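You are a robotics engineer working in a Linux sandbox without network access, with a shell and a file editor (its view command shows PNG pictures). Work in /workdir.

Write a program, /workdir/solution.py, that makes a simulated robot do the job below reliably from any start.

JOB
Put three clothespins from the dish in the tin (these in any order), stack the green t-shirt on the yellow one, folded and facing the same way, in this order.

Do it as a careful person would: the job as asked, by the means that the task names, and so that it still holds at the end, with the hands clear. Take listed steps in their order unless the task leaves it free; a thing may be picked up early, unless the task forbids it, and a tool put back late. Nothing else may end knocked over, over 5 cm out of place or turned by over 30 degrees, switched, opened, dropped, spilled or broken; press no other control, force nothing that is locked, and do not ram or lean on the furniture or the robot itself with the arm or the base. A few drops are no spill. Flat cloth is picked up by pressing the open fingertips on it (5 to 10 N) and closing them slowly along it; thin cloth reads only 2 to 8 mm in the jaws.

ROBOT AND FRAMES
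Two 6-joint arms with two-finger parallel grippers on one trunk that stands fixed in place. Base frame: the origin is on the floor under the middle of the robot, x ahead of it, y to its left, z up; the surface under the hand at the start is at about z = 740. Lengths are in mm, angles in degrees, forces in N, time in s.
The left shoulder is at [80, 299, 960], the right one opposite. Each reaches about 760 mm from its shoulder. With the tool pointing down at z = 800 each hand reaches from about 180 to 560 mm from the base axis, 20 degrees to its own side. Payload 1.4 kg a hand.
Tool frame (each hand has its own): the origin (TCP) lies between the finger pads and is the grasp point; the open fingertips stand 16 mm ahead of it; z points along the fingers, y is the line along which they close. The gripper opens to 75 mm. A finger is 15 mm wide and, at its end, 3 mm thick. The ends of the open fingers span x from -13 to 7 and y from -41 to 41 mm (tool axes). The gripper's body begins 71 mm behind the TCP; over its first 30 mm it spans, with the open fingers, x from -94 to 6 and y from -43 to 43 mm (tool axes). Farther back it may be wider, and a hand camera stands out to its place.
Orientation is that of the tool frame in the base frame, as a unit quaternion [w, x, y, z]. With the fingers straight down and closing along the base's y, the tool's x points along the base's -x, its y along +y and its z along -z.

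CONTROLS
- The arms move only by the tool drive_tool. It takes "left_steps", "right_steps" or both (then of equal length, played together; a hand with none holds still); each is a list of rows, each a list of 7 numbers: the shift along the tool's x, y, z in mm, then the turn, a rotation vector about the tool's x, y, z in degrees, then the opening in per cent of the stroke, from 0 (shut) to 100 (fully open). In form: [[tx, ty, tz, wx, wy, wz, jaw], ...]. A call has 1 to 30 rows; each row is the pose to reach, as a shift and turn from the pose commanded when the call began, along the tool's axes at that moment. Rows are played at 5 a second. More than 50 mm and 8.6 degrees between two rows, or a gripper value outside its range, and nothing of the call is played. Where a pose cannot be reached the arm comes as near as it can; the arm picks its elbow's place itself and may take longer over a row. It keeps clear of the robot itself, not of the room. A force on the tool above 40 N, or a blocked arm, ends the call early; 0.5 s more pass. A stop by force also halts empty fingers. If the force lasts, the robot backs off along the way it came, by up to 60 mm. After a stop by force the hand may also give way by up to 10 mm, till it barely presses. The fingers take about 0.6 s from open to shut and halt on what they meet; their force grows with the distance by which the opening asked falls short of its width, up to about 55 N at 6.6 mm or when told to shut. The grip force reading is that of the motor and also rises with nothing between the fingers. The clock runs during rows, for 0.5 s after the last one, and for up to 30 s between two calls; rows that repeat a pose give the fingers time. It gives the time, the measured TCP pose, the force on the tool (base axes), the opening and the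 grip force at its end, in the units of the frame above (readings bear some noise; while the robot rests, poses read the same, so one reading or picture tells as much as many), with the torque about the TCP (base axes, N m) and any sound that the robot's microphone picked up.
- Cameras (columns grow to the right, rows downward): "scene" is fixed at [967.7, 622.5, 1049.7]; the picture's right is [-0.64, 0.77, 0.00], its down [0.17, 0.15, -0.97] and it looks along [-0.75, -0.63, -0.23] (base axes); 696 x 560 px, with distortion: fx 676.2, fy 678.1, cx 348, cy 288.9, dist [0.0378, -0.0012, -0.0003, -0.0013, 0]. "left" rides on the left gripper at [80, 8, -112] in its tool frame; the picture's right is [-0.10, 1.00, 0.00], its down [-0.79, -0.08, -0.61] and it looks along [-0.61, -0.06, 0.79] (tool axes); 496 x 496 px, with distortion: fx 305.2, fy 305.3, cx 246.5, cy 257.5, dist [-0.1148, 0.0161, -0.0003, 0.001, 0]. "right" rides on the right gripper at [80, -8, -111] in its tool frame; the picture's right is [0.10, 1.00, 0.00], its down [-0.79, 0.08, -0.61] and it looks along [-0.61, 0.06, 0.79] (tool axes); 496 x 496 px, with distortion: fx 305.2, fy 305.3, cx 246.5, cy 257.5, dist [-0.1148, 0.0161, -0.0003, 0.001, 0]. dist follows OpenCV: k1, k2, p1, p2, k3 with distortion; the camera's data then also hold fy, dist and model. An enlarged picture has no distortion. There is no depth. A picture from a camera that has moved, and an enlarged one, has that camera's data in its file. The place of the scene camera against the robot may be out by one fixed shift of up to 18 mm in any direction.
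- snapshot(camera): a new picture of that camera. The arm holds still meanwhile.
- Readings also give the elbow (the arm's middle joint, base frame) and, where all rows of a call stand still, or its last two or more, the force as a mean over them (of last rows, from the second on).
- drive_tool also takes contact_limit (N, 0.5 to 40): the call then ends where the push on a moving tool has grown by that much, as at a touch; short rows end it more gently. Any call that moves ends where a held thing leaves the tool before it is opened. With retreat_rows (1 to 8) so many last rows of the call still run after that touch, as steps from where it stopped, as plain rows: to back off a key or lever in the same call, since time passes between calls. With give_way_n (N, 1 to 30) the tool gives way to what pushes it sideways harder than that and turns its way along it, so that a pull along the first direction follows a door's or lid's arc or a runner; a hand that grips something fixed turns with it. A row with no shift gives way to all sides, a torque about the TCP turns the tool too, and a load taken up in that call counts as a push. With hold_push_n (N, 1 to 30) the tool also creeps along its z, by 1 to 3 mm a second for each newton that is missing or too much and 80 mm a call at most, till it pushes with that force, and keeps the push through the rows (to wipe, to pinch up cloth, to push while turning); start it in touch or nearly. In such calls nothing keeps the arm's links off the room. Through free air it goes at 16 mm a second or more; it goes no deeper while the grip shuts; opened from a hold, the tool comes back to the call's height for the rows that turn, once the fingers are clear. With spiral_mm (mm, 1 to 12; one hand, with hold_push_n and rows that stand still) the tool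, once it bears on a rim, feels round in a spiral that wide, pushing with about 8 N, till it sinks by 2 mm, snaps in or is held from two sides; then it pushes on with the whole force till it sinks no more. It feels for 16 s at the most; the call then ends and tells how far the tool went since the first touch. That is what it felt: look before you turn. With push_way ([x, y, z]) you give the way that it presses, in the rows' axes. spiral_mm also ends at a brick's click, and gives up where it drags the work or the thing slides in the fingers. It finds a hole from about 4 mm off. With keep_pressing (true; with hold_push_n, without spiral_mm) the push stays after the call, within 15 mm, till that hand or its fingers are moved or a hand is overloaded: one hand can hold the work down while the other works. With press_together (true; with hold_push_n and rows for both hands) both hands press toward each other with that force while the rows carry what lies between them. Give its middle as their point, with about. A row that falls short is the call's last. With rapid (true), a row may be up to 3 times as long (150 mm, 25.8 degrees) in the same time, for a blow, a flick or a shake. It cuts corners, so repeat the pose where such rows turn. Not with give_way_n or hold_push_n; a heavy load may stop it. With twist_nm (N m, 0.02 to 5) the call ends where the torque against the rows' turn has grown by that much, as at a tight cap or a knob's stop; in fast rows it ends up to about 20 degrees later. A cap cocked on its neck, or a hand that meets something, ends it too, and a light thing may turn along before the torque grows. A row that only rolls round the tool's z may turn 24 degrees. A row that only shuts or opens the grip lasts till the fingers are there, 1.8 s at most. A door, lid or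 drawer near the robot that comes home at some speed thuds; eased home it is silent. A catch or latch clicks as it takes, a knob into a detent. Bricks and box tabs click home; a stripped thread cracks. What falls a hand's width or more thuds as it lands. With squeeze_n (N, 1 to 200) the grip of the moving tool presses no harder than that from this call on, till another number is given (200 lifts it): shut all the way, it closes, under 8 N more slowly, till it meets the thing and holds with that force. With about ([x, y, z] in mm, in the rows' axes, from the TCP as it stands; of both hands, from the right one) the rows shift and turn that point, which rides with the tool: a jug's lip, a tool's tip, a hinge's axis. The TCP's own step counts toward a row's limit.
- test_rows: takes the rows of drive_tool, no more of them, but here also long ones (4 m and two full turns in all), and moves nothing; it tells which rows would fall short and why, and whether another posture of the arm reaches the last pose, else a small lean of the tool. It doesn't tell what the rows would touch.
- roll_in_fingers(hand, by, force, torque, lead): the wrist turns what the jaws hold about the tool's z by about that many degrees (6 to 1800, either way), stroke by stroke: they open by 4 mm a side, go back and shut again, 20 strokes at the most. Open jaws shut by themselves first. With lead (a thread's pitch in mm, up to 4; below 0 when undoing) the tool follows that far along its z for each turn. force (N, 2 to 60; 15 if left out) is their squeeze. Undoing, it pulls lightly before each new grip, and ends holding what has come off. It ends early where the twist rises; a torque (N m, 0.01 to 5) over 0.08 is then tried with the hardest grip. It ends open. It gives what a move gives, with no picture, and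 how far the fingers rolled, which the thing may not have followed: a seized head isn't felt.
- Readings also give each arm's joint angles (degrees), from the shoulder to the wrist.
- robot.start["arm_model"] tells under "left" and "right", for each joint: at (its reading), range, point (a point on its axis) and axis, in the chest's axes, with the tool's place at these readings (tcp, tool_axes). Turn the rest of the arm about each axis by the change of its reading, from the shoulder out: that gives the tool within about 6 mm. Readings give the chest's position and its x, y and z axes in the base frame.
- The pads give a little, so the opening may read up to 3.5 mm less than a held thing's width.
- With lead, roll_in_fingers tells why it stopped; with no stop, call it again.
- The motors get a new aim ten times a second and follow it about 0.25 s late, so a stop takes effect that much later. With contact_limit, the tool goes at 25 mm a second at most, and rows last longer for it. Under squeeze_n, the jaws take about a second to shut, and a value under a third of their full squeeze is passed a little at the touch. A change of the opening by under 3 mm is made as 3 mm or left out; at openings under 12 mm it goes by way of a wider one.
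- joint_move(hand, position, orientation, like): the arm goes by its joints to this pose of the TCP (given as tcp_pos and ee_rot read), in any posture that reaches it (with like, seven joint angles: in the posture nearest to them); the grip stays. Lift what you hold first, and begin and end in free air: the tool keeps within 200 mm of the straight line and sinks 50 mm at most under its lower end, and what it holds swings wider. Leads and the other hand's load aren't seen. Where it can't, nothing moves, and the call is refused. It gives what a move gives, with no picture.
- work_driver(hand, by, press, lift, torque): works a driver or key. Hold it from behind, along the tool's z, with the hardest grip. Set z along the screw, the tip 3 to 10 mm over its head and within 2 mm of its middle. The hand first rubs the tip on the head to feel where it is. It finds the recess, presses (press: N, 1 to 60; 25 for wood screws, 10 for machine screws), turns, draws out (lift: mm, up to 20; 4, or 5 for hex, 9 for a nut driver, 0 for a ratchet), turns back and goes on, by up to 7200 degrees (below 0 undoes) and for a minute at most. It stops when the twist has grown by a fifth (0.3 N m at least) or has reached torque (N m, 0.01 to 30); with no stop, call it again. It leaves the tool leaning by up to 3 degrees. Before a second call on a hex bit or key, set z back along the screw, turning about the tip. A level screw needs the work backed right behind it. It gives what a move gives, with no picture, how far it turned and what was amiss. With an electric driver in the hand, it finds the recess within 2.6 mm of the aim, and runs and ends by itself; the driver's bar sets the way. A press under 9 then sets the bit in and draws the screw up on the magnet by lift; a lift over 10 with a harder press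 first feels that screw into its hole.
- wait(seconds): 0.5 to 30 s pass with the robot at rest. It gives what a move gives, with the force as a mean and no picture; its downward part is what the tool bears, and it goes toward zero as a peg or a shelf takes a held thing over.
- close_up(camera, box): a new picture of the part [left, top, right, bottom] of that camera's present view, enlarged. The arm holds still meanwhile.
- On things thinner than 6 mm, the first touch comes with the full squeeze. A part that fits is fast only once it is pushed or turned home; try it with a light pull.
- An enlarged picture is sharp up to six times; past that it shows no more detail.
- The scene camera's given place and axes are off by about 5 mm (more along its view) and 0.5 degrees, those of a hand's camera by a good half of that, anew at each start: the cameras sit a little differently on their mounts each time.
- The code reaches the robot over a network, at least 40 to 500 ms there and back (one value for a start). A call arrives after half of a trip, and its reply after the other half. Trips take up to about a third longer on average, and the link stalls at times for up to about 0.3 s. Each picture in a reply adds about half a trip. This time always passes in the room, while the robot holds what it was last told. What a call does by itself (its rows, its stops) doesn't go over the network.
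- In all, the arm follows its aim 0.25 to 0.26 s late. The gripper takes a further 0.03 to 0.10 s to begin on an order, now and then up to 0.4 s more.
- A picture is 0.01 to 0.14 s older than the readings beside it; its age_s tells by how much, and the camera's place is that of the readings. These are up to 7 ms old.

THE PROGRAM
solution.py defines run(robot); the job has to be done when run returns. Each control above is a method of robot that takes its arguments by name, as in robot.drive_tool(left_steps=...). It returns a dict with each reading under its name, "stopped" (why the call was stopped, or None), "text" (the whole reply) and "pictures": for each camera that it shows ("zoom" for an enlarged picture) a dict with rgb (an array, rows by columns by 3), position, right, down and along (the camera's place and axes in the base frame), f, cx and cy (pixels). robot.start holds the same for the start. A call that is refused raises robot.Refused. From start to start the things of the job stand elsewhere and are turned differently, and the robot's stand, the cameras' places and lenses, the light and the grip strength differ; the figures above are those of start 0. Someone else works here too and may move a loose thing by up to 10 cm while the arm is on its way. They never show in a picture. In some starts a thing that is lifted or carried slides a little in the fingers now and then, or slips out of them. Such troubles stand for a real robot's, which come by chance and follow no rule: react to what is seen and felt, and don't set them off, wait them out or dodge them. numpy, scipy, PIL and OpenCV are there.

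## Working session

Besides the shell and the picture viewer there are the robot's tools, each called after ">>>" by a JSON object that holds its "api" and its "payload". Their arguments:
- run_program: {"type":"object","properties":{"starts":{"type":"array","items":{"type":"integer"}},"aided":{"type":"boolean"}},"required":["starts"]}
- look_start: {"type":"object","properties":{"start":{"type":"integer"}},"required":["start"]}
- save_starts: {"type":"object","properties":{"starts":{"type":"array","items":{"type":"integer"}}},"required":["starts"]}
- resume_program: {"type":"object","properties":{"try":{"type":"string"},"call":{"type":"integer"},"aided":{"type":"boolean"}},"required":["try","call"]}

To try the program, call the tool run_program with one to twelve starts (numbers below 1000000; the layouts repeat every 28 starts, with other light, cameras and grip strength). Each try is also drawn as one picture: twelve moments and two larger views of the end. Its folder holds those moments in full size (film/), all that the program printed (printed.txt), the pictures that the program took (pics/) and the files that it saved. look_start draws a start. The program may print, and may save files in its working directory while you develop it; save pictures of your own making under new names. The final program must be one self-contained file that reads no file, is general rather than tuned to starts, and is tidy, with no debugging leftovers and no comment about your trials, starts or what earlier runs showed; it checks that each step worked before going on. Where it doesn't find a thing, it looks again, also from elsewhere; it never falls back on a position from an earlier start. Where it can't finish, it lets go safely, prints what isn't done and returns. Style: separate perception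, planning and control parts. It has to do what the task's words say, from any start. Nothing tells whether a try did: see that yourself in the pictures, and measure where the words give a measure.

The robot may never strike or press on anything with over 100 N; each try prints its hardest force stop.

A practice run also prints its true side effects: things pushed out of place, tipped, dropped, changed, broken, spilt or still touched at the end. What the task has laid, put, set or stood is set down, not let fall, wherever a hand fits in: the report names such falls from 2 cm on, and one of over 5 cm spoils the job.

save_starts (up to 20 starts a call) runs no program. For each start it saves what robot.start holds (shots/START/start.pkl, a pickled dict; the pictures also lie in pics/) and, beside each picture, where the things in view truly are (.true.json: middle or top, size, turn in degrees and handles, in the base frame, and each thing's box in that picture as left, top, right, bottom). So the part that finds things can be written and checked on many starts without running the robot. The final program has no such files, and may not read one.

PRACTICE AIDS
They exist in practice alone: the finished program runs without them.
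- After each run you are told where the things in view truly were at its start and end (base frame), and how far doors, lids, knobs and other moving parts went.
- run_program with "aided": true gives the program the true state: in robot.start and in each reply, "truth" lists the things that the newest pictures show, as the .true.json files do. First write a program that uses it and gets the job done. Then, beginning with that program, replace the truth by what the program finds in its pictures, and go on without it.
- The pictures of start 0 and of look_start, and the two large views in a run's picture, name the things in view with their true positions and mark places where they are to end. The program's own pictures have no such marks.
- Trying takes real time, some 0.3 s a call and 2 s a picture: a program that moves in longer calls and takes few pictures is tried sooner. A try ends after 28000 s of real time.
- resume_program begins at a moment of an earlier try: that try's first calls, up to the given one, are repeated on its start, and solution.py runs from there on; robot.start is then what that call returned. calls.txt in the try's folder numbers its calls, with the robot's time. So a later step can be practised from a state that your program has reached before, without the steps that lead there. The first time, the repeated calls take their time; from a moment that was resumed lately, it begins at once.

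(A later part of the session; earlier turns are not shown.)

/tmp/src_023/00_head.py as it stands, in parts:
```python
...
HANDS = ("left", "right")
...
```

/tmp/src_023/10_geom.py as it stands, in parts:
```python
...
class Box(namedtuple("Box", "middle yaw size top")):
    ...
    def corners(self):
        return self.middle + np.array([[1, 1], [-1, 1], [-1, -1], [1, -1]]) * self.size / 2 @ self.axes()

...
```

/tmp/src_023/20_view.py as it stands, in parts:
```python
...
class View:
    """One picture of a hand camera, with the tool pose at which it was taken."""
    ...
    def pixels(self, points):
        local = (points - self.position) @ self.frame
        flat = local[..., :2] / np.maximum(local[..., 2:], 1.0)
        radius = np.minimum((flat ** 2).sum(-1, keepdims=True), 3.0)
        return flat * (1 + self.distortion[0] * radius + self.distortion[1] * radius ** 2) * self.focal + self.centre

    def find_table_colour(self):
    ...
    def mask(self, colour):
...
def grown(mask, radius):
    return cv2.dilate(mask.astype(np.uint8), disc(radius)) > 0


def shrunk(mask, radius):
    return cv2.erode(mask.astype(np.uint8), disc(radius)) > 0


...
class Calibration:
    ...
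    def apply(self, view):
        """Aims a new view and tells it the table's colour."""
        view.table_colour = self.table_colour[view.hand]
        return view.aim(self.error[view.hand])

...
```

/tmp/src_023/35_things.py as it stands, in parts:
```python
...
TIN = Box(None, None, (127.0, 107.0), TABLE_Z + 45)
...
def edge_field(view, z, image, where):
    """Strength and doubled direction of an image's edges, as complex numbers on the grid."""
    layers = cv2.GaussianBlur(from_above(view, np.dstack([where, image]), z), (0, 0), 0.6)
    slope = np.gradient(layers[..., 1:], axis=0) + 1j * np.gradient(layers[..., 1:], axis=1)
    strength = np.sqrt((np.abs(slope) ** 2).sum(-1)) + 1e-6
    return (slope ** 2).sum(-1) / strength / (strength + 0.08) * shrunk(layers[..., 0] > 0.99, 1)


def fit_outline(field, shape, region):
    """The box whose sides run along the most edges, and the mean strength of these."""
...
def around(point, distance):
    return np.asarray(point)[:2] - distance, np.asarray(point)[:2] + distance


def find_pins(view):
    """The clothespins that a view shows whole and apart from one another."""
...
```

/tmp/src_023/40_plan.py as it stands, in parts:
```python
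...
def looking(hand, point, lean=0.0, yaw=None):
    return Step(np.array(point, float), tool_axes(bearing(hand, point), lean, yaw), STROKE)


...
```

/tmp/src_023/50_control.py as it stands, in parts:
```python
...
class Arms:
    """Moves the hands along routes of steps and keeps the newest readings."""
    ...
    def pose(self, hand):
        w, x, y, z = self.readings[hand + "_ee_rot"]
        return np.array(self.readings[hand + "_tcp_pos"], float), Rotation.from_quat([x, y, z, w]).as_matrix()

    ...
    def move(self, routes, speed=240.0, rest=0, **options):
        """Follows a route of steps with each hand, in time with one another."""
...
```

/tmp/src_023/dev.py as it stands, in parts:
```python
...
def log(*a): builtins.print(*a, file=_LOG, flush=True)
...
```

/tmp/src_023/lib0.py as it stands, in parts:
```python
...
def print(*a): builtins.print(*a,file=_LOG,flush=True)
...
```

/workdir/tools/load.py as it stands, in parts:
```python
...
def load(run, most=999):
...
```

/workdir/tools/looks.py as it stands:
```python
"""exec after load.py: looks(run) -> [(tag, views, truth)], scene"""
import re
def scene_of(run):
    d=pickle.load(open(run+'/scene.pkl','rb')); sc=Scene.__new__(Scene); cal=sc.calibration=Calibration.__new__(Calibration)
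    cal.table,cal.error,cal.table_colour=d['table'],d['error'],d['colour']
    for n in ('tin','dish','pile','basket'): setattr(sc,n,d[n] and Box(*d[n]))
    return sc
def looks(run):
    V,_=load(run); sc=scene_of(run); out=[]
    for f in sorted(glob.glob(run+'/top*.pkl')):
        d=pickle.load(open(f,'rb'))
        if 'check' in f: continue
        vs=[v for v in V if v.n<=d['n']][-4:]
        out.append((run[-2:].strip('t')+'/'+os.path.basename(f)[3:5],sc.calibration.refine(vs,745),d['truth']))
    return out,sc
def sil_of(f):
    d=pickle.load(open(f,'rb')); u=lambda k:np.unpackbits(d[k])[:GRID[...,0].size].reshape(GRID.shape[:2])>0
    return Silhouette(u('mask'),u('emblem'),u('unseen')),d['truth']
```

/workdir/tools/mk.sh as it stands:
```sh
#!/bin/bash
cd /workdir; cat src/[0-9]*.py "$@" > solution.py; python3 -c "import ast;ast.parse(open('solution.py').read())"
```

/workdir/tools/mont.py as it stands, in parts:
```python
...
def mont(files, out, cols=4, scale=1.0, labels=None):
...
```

```bash
cd /workdir && cat > /tmp/c2.py <<'E'
exec(open('tools/load.py').read()); exec(open('tools/looks.py').read())
run=sys.argv[1]
calls=pickle.load(open(run+'/log.pkl','rb')); last=pickle.load(open(run+'/start.pkl','rb'))
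for n,(name,kw,rep,pics) in enumerate(calls[:int(sys.argv[2])]):
    if 'left_tcp_pos' in rep: last=rep
    if 'left' in pics and name=='snapshot':
        p=pics['left']; w,x,y,z=last['left_ee_rot']; A=Rotation.from_quat([x,y,z,w]).as_matrix()
        F=np.column_stack([p['right'],p['down'],p['along']]); rel=A.T@F
        if n==0: rel0=rel; print(rep.keys(), p.keys())
        print(n+1,np.round(last['left_tcp_pos']),'cam',(A.T@(np.array(p['position'])-last['left_tcp_pos'])).round(1),Rotation.from_matrix(rel@rel0.T).as_rotvec(degrees=True).round(1),p.get('age_s'),'lean',round(np.degrees(np.arcsin(A[0,2])),1),last['left_torque'],last['left_wrist_force'])
E
timeout 300 python3 /tmp/c2.py runs/023_start2 101
```

```text
dict_keys(['stopped', 'text', 'taken', 'truth']) dict_keys(['position', 'right', 'down', 'along', 'f', 'cx', 'cy', 'fy', 'dist', 'model', 'age_s'])
1 [333. 282. 982.] cam [  80.     7.6 -111.4] [-0.  0. -0.] 0.052 lean 0.3 [-0.01, 0.02, 0.02] [0.6, 0.0, 0.9]
4 [ 297.  169. 1060.] cam [  79.8    7.5 -111.4] [-0.   0.1  0.1] 0.028 lean 10.3 [-0.03, 0.0, 0.0] [0.2, 0.4, 0.2]
7 [356. 332. 977.] cam [  79.5    7.2 -111.5] [0.  0.2 0.1] 0.024 lean 0.4 [0.0, -0.04, 0.05] [-2.8, -1.1, -2.1]
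10 [399. 200. 930.] cam [  79.9    7.5 -111.6] [0.1 0.  0. ] 0.024 lean 0.2 [-0.05, 0.01, -0.01] [-0.6, -0.2, 1.0]
13 [382. 402. 999.] cam [  80.2    7.6 -111.6] [0.  0.  0.1] 0.044 lean 9.5 [-0.03, 0.02, 0.0] [1.4, 0.9, 1.4]
16 [300. 279. 998.] cam [  79.8    7.3 -111.7] [0.1 0.1 0.1] 0.038 lean 19.7 [0.02, 0.02, 0.0] [2.2, 0.5, 0.7]
20 [531. 258. 970.] cam [  75.5    6.9 -102.5] [ 0.2 -1.6  0.1] 0.038 lean 14.8 [-0.04, -0.31, 0.04] [-10.1, 1.0, -3.2]
22 [573. 268. 857.] cam [  79.7    8.  -111.5] [0.1 0.1 0.1] 0.052 lean 6.9 [-0.01, 0.02, 0.04] [4.1, -0.9, 0.6]
24 [561. 245. 858.] cam [  80.9    8.8 -110.1] [-0.2 -0.   0.1] 0.048 lean 7.3 [-0.01, 0.02, -0.03] [2.8, -0.9, 1.0]
30 [372. 305. 821.] cam [  78.3    7.  -111.2] [ 0.1 -0.7  0.2] 0.033 lean 6.7 [0.03, 0.04, 0.03] [2.8, -0.1, -0.6]
32 [386. 348. 951.] cam [  79.6    7.4 -111.6] [-0.1  0.2  0.1] 0.022 lean 0.3 [-0.03, -0.02, 0.05] [-2.5, -1.3, -1.2]
34 [384. 208. 949.] cam [  79.8    7.7 -111.3] [-0.   0.1  0.1] 0.032 lean 0.2 [-0.05, 0.05, -0.01] [4.4, -0.5, 1.4]
40 [533. 259. 964.] cam [  80.2    7.8 -111.3] [0.  0.  0.2] 0.023 lean 15.1 [0.0, -0.42, -0.02] [-2.1, -0.3, -4.1]
42 [538. 270. 858.] cam [  80.2    7.6 -111.3] [ 0.1 -0.   0.1] 0.029 lean 7.1 [0.01, 0.02, -0.01] [3.3, -0.2, -1.0]
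48 [319. 292. 820.] cam [  79.8    8.2 -111.4] [0.1 0.1 0.1] 0.047 lean 6.3 [-0.04, 0.01, -0.04] [2.0, 1.1, -1.1]
53 [537. 254. 965.] cam [  79.8    7.2 -110. ] [-0.   0.2  0.1] 0.044 lean 15.9 [-0.04, -0.5, -0.03] [-9.4, 1.8, -5.1]
55 [659. 227. 862.] cam [  80.     8.4 -111.6] [0.1 0.1 0.2] 0.051 lean 24.4 [0.03, 0.04, 0.05] [-4.6, 0.6, -1.0]
58 [539. 255. 965.] cam [  80.     7.5 -111.5] [0.1 0.2 0.1] 0.04 lean 16.3 [-0.07, -0.56, 0.0] [5.3, 0.8, 0.2]
60 [629. 233. 860.] cam [  79.6    8.  -111.2] [0.2 0.1 0.1] 0.047 lean 18.5 [-0.02, 0.03, 0.01] [7.1, -1.0, -0.9]
66 [318. 291. 823.] cam [  79.2    9.7 -111.4] [-0.4  0.1  0.1] 0.034 lean 6.0 [0.05, 0.05, 0.03] [2.7, -0.4, 0.4]
68 [358. 361. 951.] cam [  79.8    7.7 -111.5] [0.  0.1 0.1] 0.027 lean -0.2 [-0.05, 0.01, -0.04] [-2.3, -0.2, -1.5]
70 [358. 222. 949.] cam [  80.2    7.5 -111.4] [-0.  -0.   0.1] 0.047 lean -0.3 [-0.01, 0.01, -0.03] [1.4, -0.4, 0.1]
76 [527. 259. 967.] cam [  78.4    7.3 -107.9] [-0.  -0.4  0.1] 0.024 lean 14.4 [-0.01, -0.27, -0.02] [-8.6, 0.3, -4.0]
78 [288. 282. 968.] cam [  78.4    8.7 -110.4] [ 0.  -0.4  0.5] 0.04 lean -0.5 [0.03, 0.03, 0.03] [3.4, -1.6, 1.4]
80 [430.  84. 961.] cam [  79.6    6.9 -112.1] [ 0.  -0.1  0.2] 0.022 lean 5.7 [-0.44, -0.77, -0.03] [-7.1, 3.9, -5.4]
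82 [410. 421. 969.] cam [  79.8    7.5 -111.5] [-0.  -0.   0.1] 0.048 lean 0.6 [0.08, -0.08, 0.02] [-4.7, -0.8, -1.6]
84 [418. 183. 859.] cam [  79.9    7.4 -111.6] [ 0. -0.  0.] 0.044 lean 6.6 [-0.01, 0.01, -0.01] [-3.1, -0.1, 0.4]
87 [539. 253. 965.] cam [  77.7    6.9 -107.4] [ 0.  -0.6  0.1] 0.044 lean 16.0 [-0.09, -0.5, -0.02] [-9.9, 1.1, -5.2]
89 [283. 282. 967.] cam [  77.9    7.8 -109.7] [ 0.1 -0.9  0.1] 0.05 lean -1.1 [0.02, 0.06, 0.0] [3.7, -0.8, 0.6]
91 [423.  88. 962.] cam [  79.4    7.5 -112.2] [ 0.1 -0.3  0.2] 0.052 lean 4.8 [-0.37, -0.69, 0.01] [-6.7, 4.0, -5.0]
93 [406. 422. 965.] cam [  80.     7.6 -111.6] [0.1 0.  0.2] 0.048 lean -0.0 [0.06, -0.01, 0.02] [-3.0, -0.8, -1.4]
95 [420. 186. 857.] cam [  79.7    7.5 -111.3] [0.  0.  0.2] 0.021 lean 6.6 [0.01, 0.0, -0.01] [0.1, 0.3, 0.3]
98 [552. 258. 973.] cam [  74.4    7.  -106. ] [ 0.1 -2.2  0.3] 0.041 lean 18.9 [-0.08, -0.84, -0.03] [-10.8, 0.6, -5.3]
100 [289. 283. 970.] cam [  79.4    7.9 -109.9] [ 0.1 -0.8  0.1] 0.026 lean -1.4 [0.03, 0.03, 0.0] [4.1, -0.8, 1.1]
```

```bash
cd /workdir && cat > /tmp/c3.py <<'E'
exec(open('tools/load.py').read()); exec(open('tools/looks.py').read())
run='runs/023_start2'
views,truth=load(run,60); sc=scene_of(run); ims=[];L=[]
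T=TIN._replace(middle=np.array([376,273.]),yaw=-86)
for v in views:
    if v.n in (7,20,30,32,34,48,66,68,70,78,89,84):
        sc.calibration.apply(v); im=np.ascontiguousarray(v.rgb[...,::-1])
        cv2.polylines(im,[v.pixels(np.column_stack([T.corners(),[785]*4])).astype(np.int32)],True,(255,0,0),1)
        ims.append(im[::-1,::-1].copy()); L.append(v.n)
        print(v.n, fit_outline(edge_field(v, 784, np.log(v.rgb + 8.0), v.clear & ~grown(shrunk(sum(v.mask(c) for c in ("green", "red", "yellow", "blue")), 1), 3)),TIN,around(T.middle,130)))
mont(ims,'v/a.jpg',4,.95,L)
E
timeout 300 python3 /tmp/c3.py
```

```text
7 (Box(middle=array([372., 282.]), yaw=np.float64(-86.25), size=(127.0, 107.0), top=785.0), 0.5838865637779236)
20 (Box(middle=array([420., 246.]), yaw=np.float64(-89.5), size=(127.0, 107.0), top=785.0), 0.13535045087337494)
30 (Box(middle=array([312., 282.]), yaw=np.float64(-83.25), size=(127.0, 107.0), top=785.0), 0.28821292519569397)
32 (Box(middle=array([374., 280.]), yaw=np.float64(-84.0), size=(127.0, 107.0), top=785.0), 0.45683932304382324)
34 (Box(middle=array([374., 272.]), yaw=np.float64(-86.5), size=(127.0, 107.0), top=785.0), 0.4981871545314789)
48 (Box(middle=array([348., 292.]), yaw=np.float64(-1.5), size=(127.0, 107.0), top=785.0), 0.3860746920108795)
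66 (Box(middle=array([318., 294.]), yaw=np.float64(2.25), size=(127.0, 107.0), top=785.0), 0.4505169689655304)
68 (Box(middle=array([370., 308.]), yaw=np.float64(-84.0), size=(127.0, 107.0), top=785.0), 0.27885544300079346)
70 (Box(middle=array([374., 276.]), yaw=np.float64(-85.5), size=(127.0, 107.0), top=785.0), 0.3544309735298157)
78 (Box(middle=array([344., 292.]), yaw=np.float64(-88.0), size=(127.0, 107.0), top=785.0), 0.46931976079940796)
84 (Box(middle=array([368., 260.]), yaw=np.float64(5.75), size=(127.0, 107.0), top=785.0), 0.3263264298439026)
89 (Box(middle=array([294., 286.]), yaw=np.float64(0.0), size=(127.0, 107.0), top=785.0), 0.4612480103969574)
```

View /workdir/v/a.jpg

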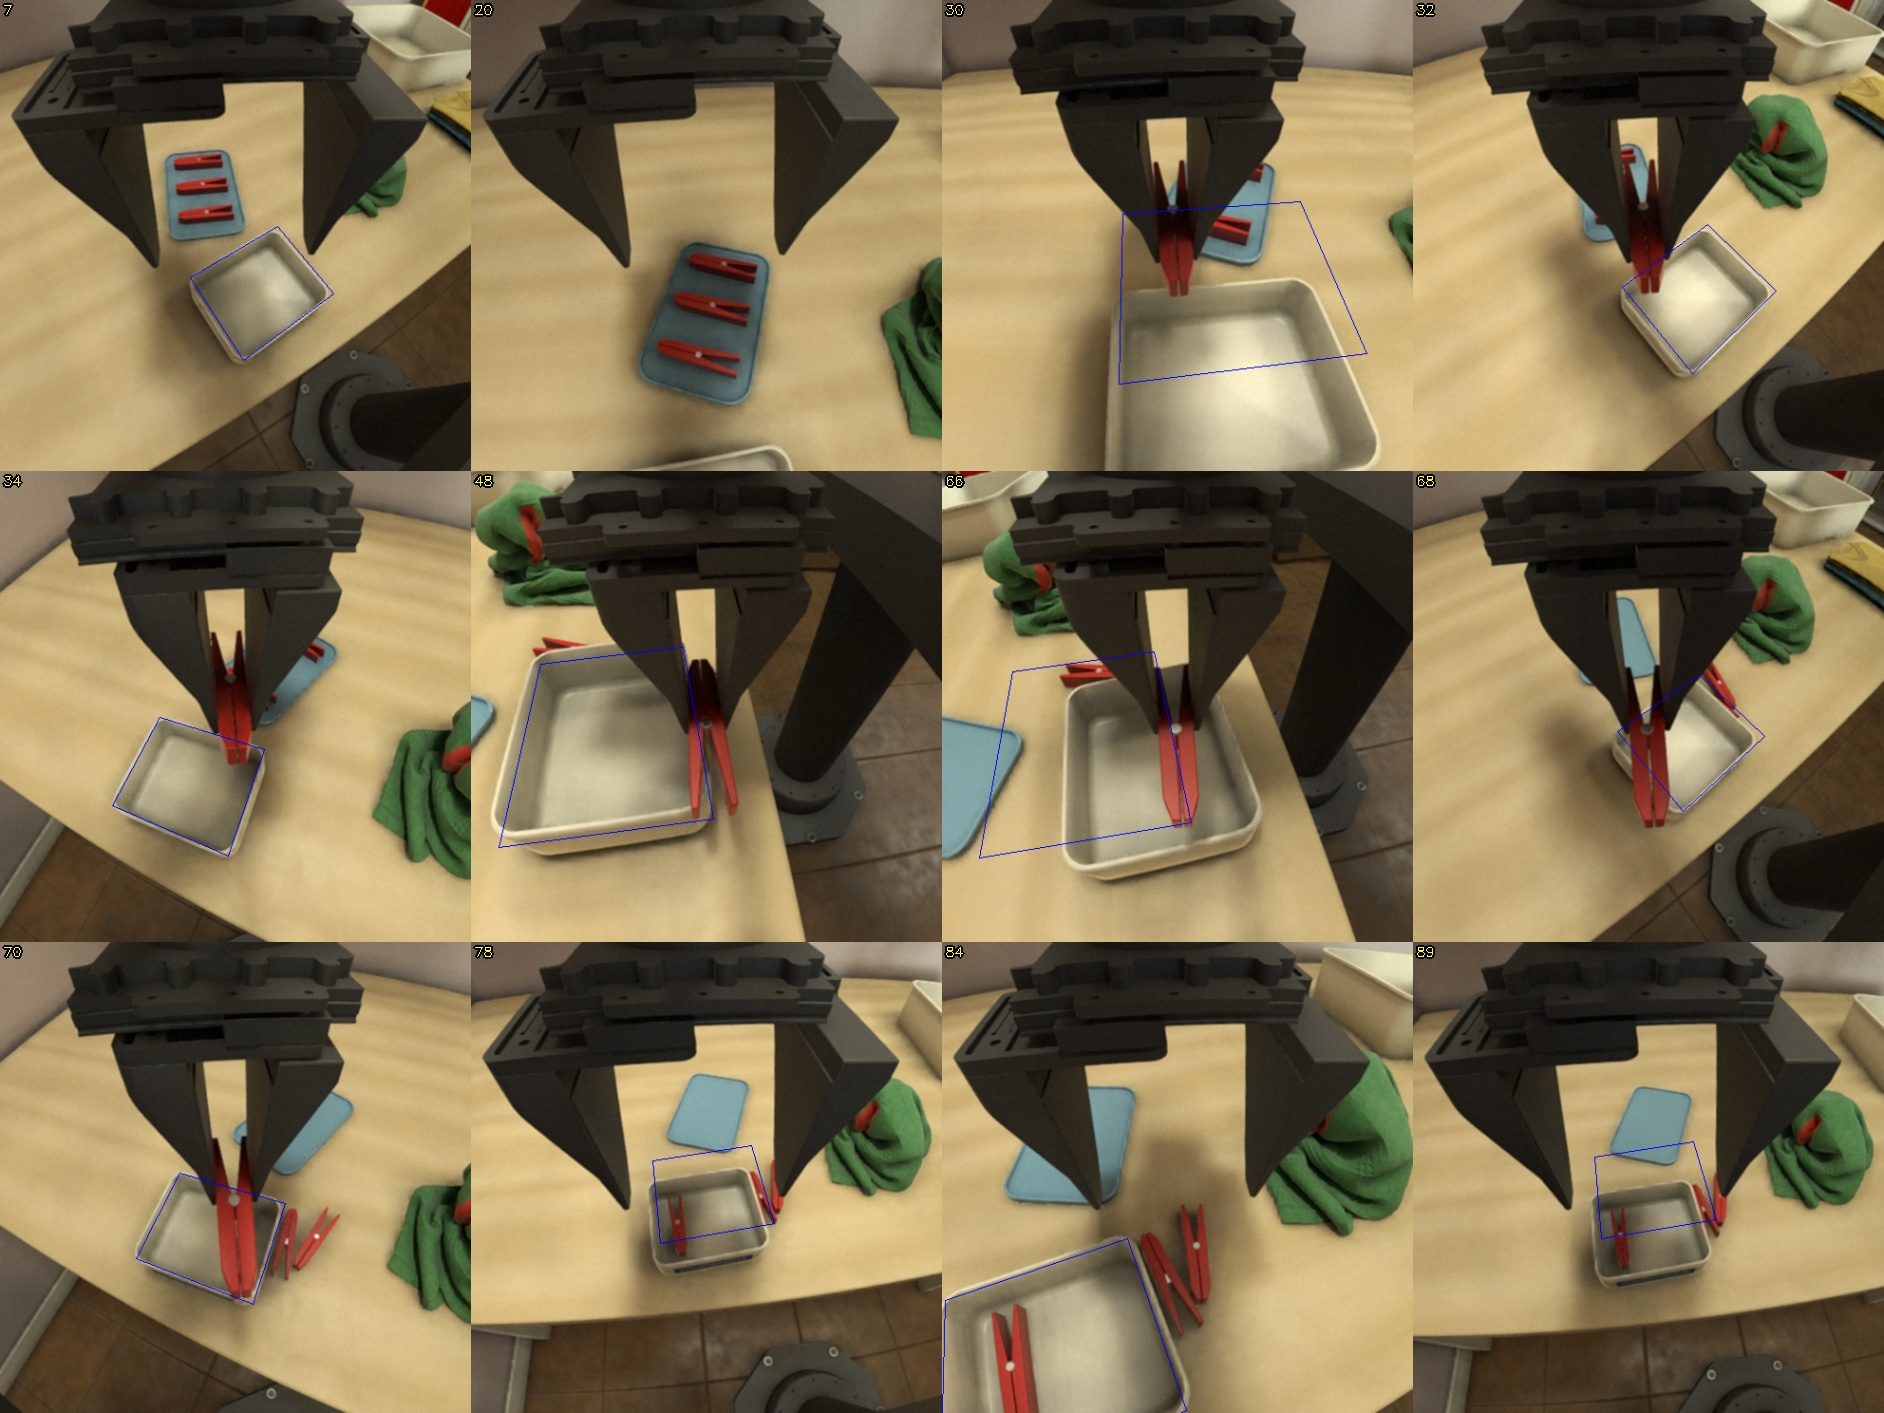

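```bash
cd /workdir && cat > /tmp/c4.py <<'E'
exec(open('tools/load.py').read()); exec(open('tools/looks.py').read())
for run in sorted(glob.glob('runs/02[23]_*')):
    calls=pickle.load(open(run+'/log.pkl','rb')); last=pickle.load(open(run+'/start.pkl','rb')); D={h:[] for h in HANDS}; m0={}; dt=[]
    for n,(name,kw,rep,pics) in enumerate(calls):
        if 'left_tcp_pos' in rep:
            if n and calls[n-1][0]=='drive_tool' and name=='drive_tool': dt.append(rep['time_s']-last['time_s']-0.2*max(len(v) for k,v in kw.items() if k.endswith('_steps')))
            last=rep
        for h in HANDS:
          if h in pics and name=='snapshot':
            p=pics[h]; w,x,y,z=last[h+'_ee_rot']; A=Rotation.from_quat([x,y,z,w]).as_matrix()
            m=A.T@(np.array(p['position'])-last[h+'_tcp_pos']); m0.setdefault(h,m); D[h].append(np.linalg.norm(m-m0[h]))
    print(run[5:],'overhead',np.percentile(dt,10).round(2),*[f"{h} n={len(D[h])} p50/90/max {np.percentile(D[h],[50,90,100])} >1.5:{(np.array(D[h])>1.5).sum()}" for h in HANDS])
E
timeout 300 python3 /tmp/c4.py
```

```text
022_start0 overhead 0.6 left n=54 p50/90/max [0.4 0.6 0.8] >1.5:0 right n=40 p50/90/max [0.3 0.7 0.9] >1.5:0
022_start1 overhead 0.6 left n=32 p50/90/max [0.5 0.8 1.2] >1.5:0 right n=26 p50/90/max [0.4 0.6 1.2] >1.5:0
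022_start10 overhead 0.8 left n=40 p50/90/max [0.5 0.8 1. ] >1.5:0 right n=38 p50/90/max [0.4 0.6 1.1] >1.5:0
022_start12 overhead 0.6 left n=54 p50/90/max [0.5 0.7 0.9] >1.5:0 right n=60 p50/90/max [0.5 0.7 0.9] >1.5:0
022_start14 overhead 0.6 left n=52 p50/90/max [0.4 0.6 0.8] >1.5:0 right n=46 p50/90/max [0.4 0.6 1. ] >1.5:0
022_start15 overhead 0.6 left n=51 p50/90/max [0.5 0.8 1.4] >1.5:0 right n=31 p50/90/max [0.3 0.5 1.2] >1.5:0
022_start2 overhead 0.9 left n=55 p50/90/max [0.4 1.5 2.6] >1.5:7 right n=32 p50/90/max [0.5 0.8 1.2] >1.5:0
022_start23 overhead 0.7 left n=54 p50/90/max [0.6 0.8 1. ] >1.5:0 right n=48 p50/90/max [0.4 0.8 1. ] >1.5:0
022_start25 overhead 0.6 left n=30 p50/90/max [0.5 0.8 1.2] >1.5:0 right n=16 p50/90/max [0.4 0.7 0.9] >1.5:0
022_start3 overhead 0.5 left n=28 p50/90/max [0.6 0.9 1.1] >1.5:0 right n=14 p50/90/max [0.4 0.8 0.8] >1.5:0
022_start4 overhead 0.6 left n=34 p50/90/max [0.4 0.6 0.8] >1.5:0 right n=31 p50/90/max [0.3 0.5 0.7] >1.5:0
022_start5 overhead 0.7 left n=54 p50/90/max [0.4 0.7 1.1] >1.5:0 right n=32 p50/90/max [0.8 1.1 1.4] >1.5:0
023_start0 overhead 0.6 left n=47 p50/90/max [0.4 0.7 0.8] >1.5:0 right n=44 p50/90/max [0.4 0.8 1.1] >1.5:0
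023_start1 overhead 0.6 left n=74 p50/90/max [0.6 0.8 1.3] >1.5:0 right n=54 p50/90/max [0.4 0.7 0.9] >1.5:0
023_start10 overhead 0.9 left n=38 p50/90/max [0.6 0.9 1.3] >1.5:0 right n=41 p50/90/max [0.4 0.6 0.7] >1.5:0
023_start12 overhead 0.6 left n=64 p50/90/max [0.6 0.8 1.1] >1.5:0 right n=68 p50/90/max [0.5 0.7 1.4] >1.5:0
023_start15 overhead 0.6 left n=43 p50/90/max [0.4 0.7 0.9] >1.5:0 right n=40 p50/90/max [0.3 0.6 0.8] >1.5:0
023_start2 overhead 0.9 left n=91 p50/90/max [ 0.6  2.8 10. ] >1.5:24 right n=30 p50/90/max [0.5 0.9 1.4] >1.5:0
023_start23 overhead 0.7 left n=52 p50/90/max [0.6 0.9 1.6] >1.5:1 right n=55 p50/90/max [0.4 0.8 1.3] >1.5:0
023_start25 overhead 0.6 left n=73 p50/90/max [0.5 0.9 1.2] >1.5:0 right n=62 p50/90/max [0.4 0.6 1.3] >1.5:0
023_start3 overhead 0.6 left n=63 p50/90/max [0.7 1.  1.2] >1.5:0 right n=67 p50/90/max [0.4 0.7 1.6] >1.5:1
023_start4 overhead 0.6 left n=64 p50/90/max [0.4 0.7 1. ] >1.5:0 right n=55 p50/90/max [0.4 0.7 0.9] >1.5:0
023_start5 overhead 0.7 left n=63 p50/90/max [0.4 0.7 1. ] >1.5:0 right n=52 p50/90/max [0.7 1.  1.5] >1.5:0
023_start9 overhead 0.9 left n=53 p50/90/max [0.6 0.8 1.1] >1.5:0 right n=53 p50/90/max [0.5 0.8 1.3] >1.5:0
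```

```bash
cd /workdir && ls exp; cat > exp/e_osc.py <<'E'

def go(robot):
    a = Arms(robot)
    def series(tag, n=5):
        log('SERIES', tag); prev = None; rows = []
        for k in range(n):
            p = robot.snapshot(camera='left')['pictures']['left']
            v = View('left', p, *a.pose('left'), a.readings['left_joint angles'], 75); v.table_colour = v.find_table_colour()
            P = [q.middle.round() for q in find_pins(v)]
            log('  ', np.array(p['position']), round(np.degrees(np.arcsin(p['along'][2])), 2), p['age_s'], sorted(x[0] for x in P))
            if k % 2: a.readings = robot.wait(seconds=0.5); log('   J', a.readings['left_joint angles'], a.readings['left_wrist_force'], a.readings['left_torque'])
    a.move({'right': [looking('right', (300, -430, 1000))], 'left': [looking('left', (300, 280, 1000), 20, 5)]}, rest=1)
    series('init', 2)
    for speed in (240, 100):
        a.move({'left': [looking('left', (520, 258, 965), 0, 0)]}, rest=1, speed=speed); series(f'out {speed}', 7)
        a.move({'left': [looking('left', (290, 280, 965), 0, 0)]}, rest=1, speed=speed); series(f'in {speed}', 7)
    a.move({'left': [looking('left', (520, 258, 965), 25, 0)]}, rest=1); series('out lean', 5)
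    a.move({'left': [looking('left', (330, 280, 965), 25, 0)]}, rest=1); series('in lean', 5)
E
tools/mk.sh exp/dev.py exp/e_osc.py
```

```text
dev.py
dev_old.py
e1.py
e10.py
e11.py
e2.py
e3.py
e4.py
e5.py
e6.py
e7.py
e8.py
e9.py
job.py
```

>>> {"api": "run_program", "payload": {"starts": [2], "aided": true}}

```text
start 2: the program ran to its end; ended at 72 s after 64 calls; force stops 0; side effects: none; picture: runs/024_start2/film.png
truly, at the start (base frame, mm): clothespin middle [611.0, 236.0, 752.0], turned -110.0 degrees; wash tin top [376.0, 273.0, 744.0], turned -86.0 degrees; clothespin middle [562.0, 254.0, 752.0], turned -110.0 degrees; clothespin middle [513.0, 271.0, 752.0], turned -110.0 degrees; green t-shirt middle [493.0, -11.0, 772.0], its own corners (two of the hem, then the upper outer ends) [[414.0, -16.0, 741.0], [486.0, -7.0, 741.0], [542.0, -109.0, 741.0], [438.0, 66.0, 741.0]], the middle of its top edge [577.0, -33.0, 745.0], 20% lying open; tin middle [376.0, 273.0, 762.0], turned -86.0 degrees; dish middle [562.0, 254.0, 744.0], turned -110.0 degrees; folded yellow t-shirt middle [442.0, -362.0, 771.0], turned -90.0 degrees; folded blue t-shirt middle [441.0, -359.0, 750.0], turned -92.0 degrees
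truly, at the end (base frame, mm): clothespin middle [611.0, 236.0, 752.0], turned -110.0 degrees; wash tin top [376.0, 273.0, 744.0], turned -86.0 degrees; clothespin middle [562.0, 254.0, 752.0], turned -110.0 degrees; clothespin middle [513.0, 271.0, 752.0], turned -110.0 degrees; green t-shirt middle [493.0, -11.0, 772.0], its own corners (two of the hem, then the upper outer ends) [[414.0, -16.0, 741.0], [486.0, -7.0, 741.0], [542.0, -109.0, 741.0], [438.0, 66.0, 741.0]], the middle of its top edge [577.0, -33.0, 745.0], 20% lying open; tin middle [376.0, 273.0, 762.0], turned -86.0 degrees; folded yellow t-shirt middle [442.0, -362.0, 771.0], turned -90.0 degrees; folded blue t-shirt middle [441.0, -359.0, 750.0], turned -92.0 degrees; dish middle [562.0, 254.0, 744.0], turned -110.0 degrees
```

```bash
cd /workdir && grep -v '^PINS' runs/024_start2/log.txt | cut -c1-200
```

```text
VARIANT 90 100 /workdir/runs/024_start2
#1 t=2.8 real=1 run/go r10 L [ 299.  280. 1000.] w75.0 F3 R [ 299. -428. 1001.] w75.0 F5 
SERIES init
   [ 185.9  283.7 1078.2] -32.6 0.051 [np.float64(589.0), np.float64(653.0), np.float64(721.0)]
   [ 185.8  283.7 1078.2] -32.6 0.039 [np.float64(589.0), np.float64(653.0), np.float64(721.0)]
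#4 t=5.7 real=4 go/series r0 
   J [2.9, -15.6, 0.0, 113.3, 62.6, 89.4, 7.8] [1.5, -0.4, 1.1] [0.0, 0.06, 0.0]
#5 t=7.8 real=5 run/go r6 L [520. 259. 964.] w75.0 F9 
SERIES out 240
   [ 417.1  267.7 1052.1] -39.42 0.052 [np.float64(582.0), np.float64(644.0), np.float64(710.0)]
   [ 417.5  267.9 1052.4] -39.15 0.039 [np.float64(549.0), np.float64(603.0), np.float64(659.0)]
#8 t=10.7 real=8 go/series r0 
   J [4.6, 44.5, 0.0, 45.9, 76.4, 89.9, 5.0] [-7.6, -0.4, -3.0] [-0.02, -0.12, -0.01]
   [ 417.8  267.8 1052.6] -39.04 0.034 [np.float64(548.0), np.float64(602.0), np.float64(658.0)]
   [ 417.8  267.8 1052.6] -39.03 0.032 [np.float64(548.0), np.float64(603.0), np.float64(657.0)]
#11 t=13.6 real=11 go/series r0 
   J [4.6, 44.6, 0.0, 45.9, 76.3, 89.9, 5.0] [-7.5, 1.4, -2.0] [0.03, -0.12, 0.01]
   [ 418.   267.8 1052.6] -39.01 0.027 [np.float64(549.0), np.float64(603.0), np.float64(658.0)]
   [ 418.   267.8 1052.6] -39.0 0.047 [np.float64(548.0), np.float64(603.0), np.float64(658.0)]
#14 t=16.5 real=13 go/series r0 
   J [4.6, 44.6, 0.0, 45.8, 76.3, 89.9, 5.0] [-6.0, 0.8, -2.1] [-0.02, -0.09, 0.01]
   [ 418.   267.8 1052.5] -39.0 0.053 [np.float64(548.0), np.float64(603.0), np.float64(658.0)]
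#16 t=19.4 real=16 run/go r6 L [290. 282. 968.] w75.0 F4 
SERIES in 240
   [ 211.6  289.2 1079.9] -52.27 0.045 [np.float64(545.0), np.float64(602.0), np.float64(661.0)]
   [ 210.8  289.2 1079.1] -52.49 0.022 [np.float64(567.0), np.float64(628.0)]
#19 t=22.2 real=18 go/series r0 
   J [3.6, 0.9, 0.0, 106.7, 72.7, 90.0, 4.0] [2.0, -0.1, 1.1] [0.02, 0.03, 0.01]
   [ 210.7  289.2 1079.1] -52.5 0.027 [np.float64(567.0), np.float64(628.0)]
   [ 210.7  289.2 1079. ] -52.5 0.028 [np.float64(567.0), np.float64(628.0)]
#22 t=25.1 real=21 go/series r0 
   J [3.6, 0.9, 0.0, 106.7, 72.7, 90.0, 4.0] [2.4, -0.4, 1.2] [0.01, 0.04, 0.02]
   [ 210.6  289.3 1079. ] -52.51 0.046 [np.float64(567.0), np.float64(628.0)]
   [ 210.6  289.3 1079. ] -52.51 0.024 [np.float64(567.0), np.float64(629.0)]
#25 t=28.0 real=24 go/series r0 
   J [3.6, 0.9, 0.0, 106.7, 72.7, 89.9, 4.0] [2.3, -1.0, 2.2] [-0.01, 0.05, 0.04]
   [ 210.6  289.3 1079. ] -52.51 0.029 [np.float64(567.0), np.float64(629.0)]
#27 t=32.3 real=27 run/go r13 L [537. 256. 965.] w75.0 F12 
SERIES out 100
   [ 429.5  265.8 1050.4] -36.19 0.032 [np.float64(557.0), np.float64(614.0), np.float64(671.0)]
   [ 430.1  265.8 1051.2] -35.92 0.029 [np.float64(547.0), np.float64(602.0), np.float64(656.0)]
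#30 t=35.2 real=30 go/series r0 
   J [4.8, 46.5, 0.0, 41.6, 75.5, 90.1, 4.8] [-5.6, 0.3, -5.1] [-0.05, -0.55, -0.04]
   [ 430.2  265.8 1051.3] -35.89 0.038 [np.float64(547.0), np.float64(602.0), np.float64(656.0)]
   [ 430.2  265.8 1051.3] -35.88 0.025 [np.float64(547.0), np.float64(602.0), np.float64(656.0)]
#33 t=38.0 real=32 go/series r0 
   J [4.8, 46.5, 0.0, 41.6, 75.5, 90.1, 4.8] [-4.5, -0.4, -3.3] [-0.06, -0.55, -0.02]
   [ 430.2  265.8 1051.3] -35.87 0.04 [np.float64(547.0), np.float64(601.0), np.float64(656.0)]
   [ 430.2  265.8 1051.3] -35.86 0.038 [np.float64(547.0), np.float64(600.0), np.float64(656.0)]
#36 t=41.0 real=35 go/series r0 
   J [4.8, 46.5, 0.0, 41.5, 75.5, 90.1, 4.8] [-4.8, 1.2, -4.5] [-0.04, -0.53, -0.03]
   [ 430.3  265.8 1051.4] -35.85 0.043 [np.float64(547.0), np.float64(601.0), np.float64(656.0)]
#38 t=45.2 real=37 run/go r13 L [289. 279. 967.] w75.0 F3 
SERIES in 100
   [ 209.   286.5 1078.4] -52.33 0.036 [np.float64(567.0), np.float64(629.0)]
   [ 209.   286.5 1078.3] -52.33 0.033 [np.float64(567.0), np.float64(629.0)]
#41 t=48.1 real=40 go/series r0 
   J [4.3, 0.5, 0.0, 107.2, 72.4, 90.0, 4.5] [2.1, 0.0, 0.8] [0.0, 0.0, 0.01]
   [ 209.   286.5 1078.3] -52.34 0.029 [np.float64(567.0), np.float64(629.0)]
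   [ 209.   286.5 1078.3] -52.34 0.039 [np.float64(567.0), np.float64(629.0)]
#44 t=51.0 real=43 go/series r0 
   J [4.3, 0.5, 0.0, 107.2, 72.4, 90.0, 4.5] [2.1, -0.1, 0.7] [0.01, 0.04, -0.03]
   [ 208.9  286.5 1078.3] -52.34 0.024 [np.float64(567.0), np.float64(629.0)]
   [ 208.9  286.5 1078.3] -52.34 0.035 [np.float64(567.0), np.float64(629.0)]
#47 t=53.9 real=46 go/series r0 
   J [4.3, 0.4, 0.0, 107.2, 72.4, 90.0, 4.5] [3.2, -0.5, -0.5] [0.01, 0.04, 0.01]
   [ 208.9  286.5 1078.3] -52.34 0.03 [np.float64(567.0), np.float64(629.0)]
#49 t=56.8 real=48 run/go r6 L [523. 260. 966.] w75.0 F6 
SERIES out lean
   [ 402.8  271.  1031.9] -26.99 0.022 [np.float64(547.0), np.float64(603.0), np.float64(661.0)]
   [ 402.8  271.  1031.9] -27.0 0.053 [np.float64(547.0), np.float64(603.0), np.float64(660.0)]
#52 t=59.7 real=51 go/series r0 
   J [4.4, 29.4, 0.0, 71.8, 53.6, 89.7, 4.5] [1.0, -1.0, 0.9] [0.0, 0.02, -0.03]
   [ 402.8  271.  1031.9] -27.01 0.035 [np.float64(548.0), np.float64(604.0), np.float64(661.0)]
   [ 402.8  271.  1031.9] -27.01 0.045 [np.float64(547.0), np.float64(604.0), np.float64(661.0)]
#55 t=62.5 real=53 go/series r0 
   J [4.4, 29.4, 0.0, 71.8, 53.6, 89.7, 4.5] [1.0, 0.4, 0.5] [0.04, -0.01, 0.01]
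   [ 402.8  271.  1031.8] -27.03 0.037 [np.float64(547.0), np.float64(604.0), np.float64(661.0)]
#57 t=65.2 real=56 run/go r5 L [328. 278. 963.] w75.0 F3 
SERIES in lean
   [ 209.   288.  1031.2] -27.74 0.053 [np.float64(586.0), np.float64(654.0)]
   [ 209.   288.  1031.2] -27.74 0.03 [np.float64(587.0), np.float64(654.0)]
#60 t=68.1 real=58 go/series r0 
   J [4.1, -13.7, 0.0, 121.2, 48.0, 90.0, 4.0] [1.6, 0.4, 0.6] [0.01, 0.09, -0.03]
   [ 208.9  288.  1031.2] -27.73 0.035 [np.float64(587.0), np.float64(654.0)]
   [ 208.9  288.  1031.2] -27.73 0.046 [np.float64(586.0), np.float64(654.0)]
#63 t=71.0 real=61 go/series r0 
   J [4.1, -13.7, 0.0, 121.2, 48.0, 90.0, 4.0] [1.6, 0.2, 0.9] [0.02, 0.03, -0.03]
   [ 208.9  288.  1031.2] -27.72 0.041 [np.float64(587.0), np.float64(654.0)]
```

```bash
cd /workdir && python3 - <<'E'
exec(open('tools/load.py').read()); exec(open('tools/looks.py').read())
for run in sorted(glob.glob('runs/023_*')):
    sc=scene_of(run); calls=pickle.load(open(run+'/log.pkl','rb')); T={}
    for c in calls:
        for t in c[2].get('truth',[]): T.setdefault(t['name'],t)
    b=T.get('washing basket'); print(run,sc.basket and (sc.basket.middle,round(sc.basket.yaw)),b and (b['centre'],b['size'],b['yaw']), [l.split()[-1] for l in open(run+'/log.txt') if l.startswith('FIT (324')])
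E
grep -h 'lay_away r' runs/023_*/log.txt | cut -c1-130; grep -A1 'PINCH right' runs/023_start9/log.txt | cut -c1-150 | head -40
```

```text
runs/023_start0 (array([ 750., -400.]), 81) ([761.0, -399.0, 790.0], [330.0, 260.0, 100.0], -101.0) ['1.17']
runs/023_start1 (array([ 752., -390.]), -83) ([752.0, -400.0, 790.0], [330.0, 260.0, 100.0], -83.0) ['1.26']
runs/023_start10 (array([ 730., -308.]), -86) ([742.0, -316.0, 790.0], [330.0, 260.0, 100.0], -86.0) ['1.8']
runs/023_start12 (array([ 672., -234.]), 78) ([683.0, -236.0, 790.0], [330.0, 260.0, 100.0], -102.0) ['1.83']
runs/023_start15 (array([ 728., -464.]), -86) ([735.0, -466.0, 790.0], [330.0, 260.0, 100.0], -86.0) ['1.16']
runs/023_start2 (array([ 728., -408.]), 86) ([732.0, -407.0, 790.0], [330.0, 260.0, 100.0], -95.0) ['0.7']
runs/023_start23 (array([ 684., -254.]), 87) ([694.0, -257.0, 790.0], [330.0, 260.0, 100.0], -93.0) ['1.48']
runs/023_start25 (array([ 726., -398.]), 86) ([731.0, -407.0, 790.0], [330.0, 260.0, 100.0], -94.0) ['1.34']
runs/023_start3 (array([ 714., -380.]), -90) ([723.0, -387.0, 790.0], [330.0, 260.0, 100.0], -90.0) ['1.25']
runs/023_start4 (array([ 712., -432.]), 86) ([722.0, -429.0, 790.0], [330.0, 260.0, 100.0], -94.0) ['0.87']
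runs/023_start5 (array([ 746., -372.]), 90) ([752.0, -378.0, 790.0], [330.0, 260.0, 100.0], -90.0) ['1.35']
runs/023_start9 (array([ 720., -284.]), -79) ([728.0, -280.0, 790.0], [330.0, 260.0, 100.0], -80.0) ['1.47']
#175 t=290.0 real=1278 spread/lay_away r20 L [615. 121. 764.] w2.8 F7 R [ 660. -158.  770.] w3.8 F11 
#133 t=267.1 real=1024 spread/lay_away r19 L [640. 218. 762.] w2.9 F7 R [630. -68. 762.] w4.2 F10 
#129 t=208.1 real=778 spread/lay_away r19 L [527. 247. 795.] w2.3 F3 R [566.  -7. 799.] w3.5 F6 stopped in row 19 (right hand): th
#204 t=328.1 real=1516 spread/lay_away r20 L [574. 235. 758.] w3.5 F1 R [618.  17. 774.] w3.1 F15 
#242 t=388.7 real=1748 spread/lay_away r20 L [575. 240. 758.] w3.9 F5 R [604.  12. 761.] w4.3 F12 
#133 t=215.1 real=787 spread/lay_away r19 L [614.  54. 775.] w3.2 F9 R [ 652. -225.  774.] w3.6 F8 
#106 t=199.2 real=697 spread/lay_away r19 L [624. 270. 762.] w2.6 F6 R [604.  -7. 764.] w2.6 F8 
#209 t=374.2 real=1726 spread/lay_away r19 L [622. 260. 762.] w4.0 F8 R [607.   7. 765.] w2.6 F11 
#283 t=442.2 real=2159 spread/lay_away r19 L [637. 138. 763.] w3.3 F8 R [ 639. -138.  763.] w3.7 F8 
#390 t=597.5 real=2737 spread/lay_away r19 L [637. 136. 763.] w3.0 F9 R [ 639. -135.  762.] w3.7 F10 
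#227 t=350.3 real=1529 spread/lay_away r19 L [620. 154. 764.] w3.3 F9 R [ 651. -129.  764.] w4.0 F2 
#272 t=421.3 real=1817 spread/lay_away r19 L [622. 143. 765.] w3.0 F8 R [ 649. -114.  763.] w4.0 F3 
#246 t=383.1 real=1816 spread/lay_away r19 L [639.  93. 765.] w1.6 F11 R [ 636. -166.  765.] w2.3 F8 
#229 t=418.0 real=1813 spread/lay_away r20 L [615. 132. 762.] w2.2 F8 R [ 656. -145.  766.] w2.8 F9 
#110 t=212.9 real=640 spread/lay_away r19 L [628. 209. 768.] w3.0 F6 R [620. -47. 771.] w3.4 F7 stopped in row 19 (right hand): th
PINCH right [ 551.9 -102.6] 16 0.0
#99 t=191.9 real=461 pinch/press_and_close r5 L [593. 165. 759.] w39.6 F9 R [ 547. -110.  774.] w39.8 F33 
--
PINCH right [557.  -82.8] 19 3.0
#103 t=197.8 real=506 pinch/press_and_close r4 R [554. -86. 761.] w40.0 F17 
--
PINCH right [509.1  75.3] 28 0.0
#147 t=290.3 real=1074 pinch/press_and_close r6 L [336. 276. 758.] w40.0 F10 R [507.  73. 765.] w39.8 F16 
--
PINCH right [308.3 309.2] 46 0.0
#215 t=439.6 real=1832 pinch/press_and_close r5 R [306. 299. 767.] w39.6 F33 
--
PINCH right [ 292.5 -164.5] 4 0.0
#243 t=498.0 real=2058 pinch/press_and_close r4 R [ 291. -168.  759.] w40.0 F8 
--
PINCH right [627.    7.1] 43 0.0
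#297 t=612.7 real=2490 pinch/press_and_close r5 L [286. 238. 760.] w40.0 F4 R [626.   4. 768.] w40.0 F12 
--
PINCH right [623.3   1.1] 40 3.0
#301 t=618.7 real=2517 pinch/press_and_close r4 R [625.  -2. 767.] w39.8 F13 
```

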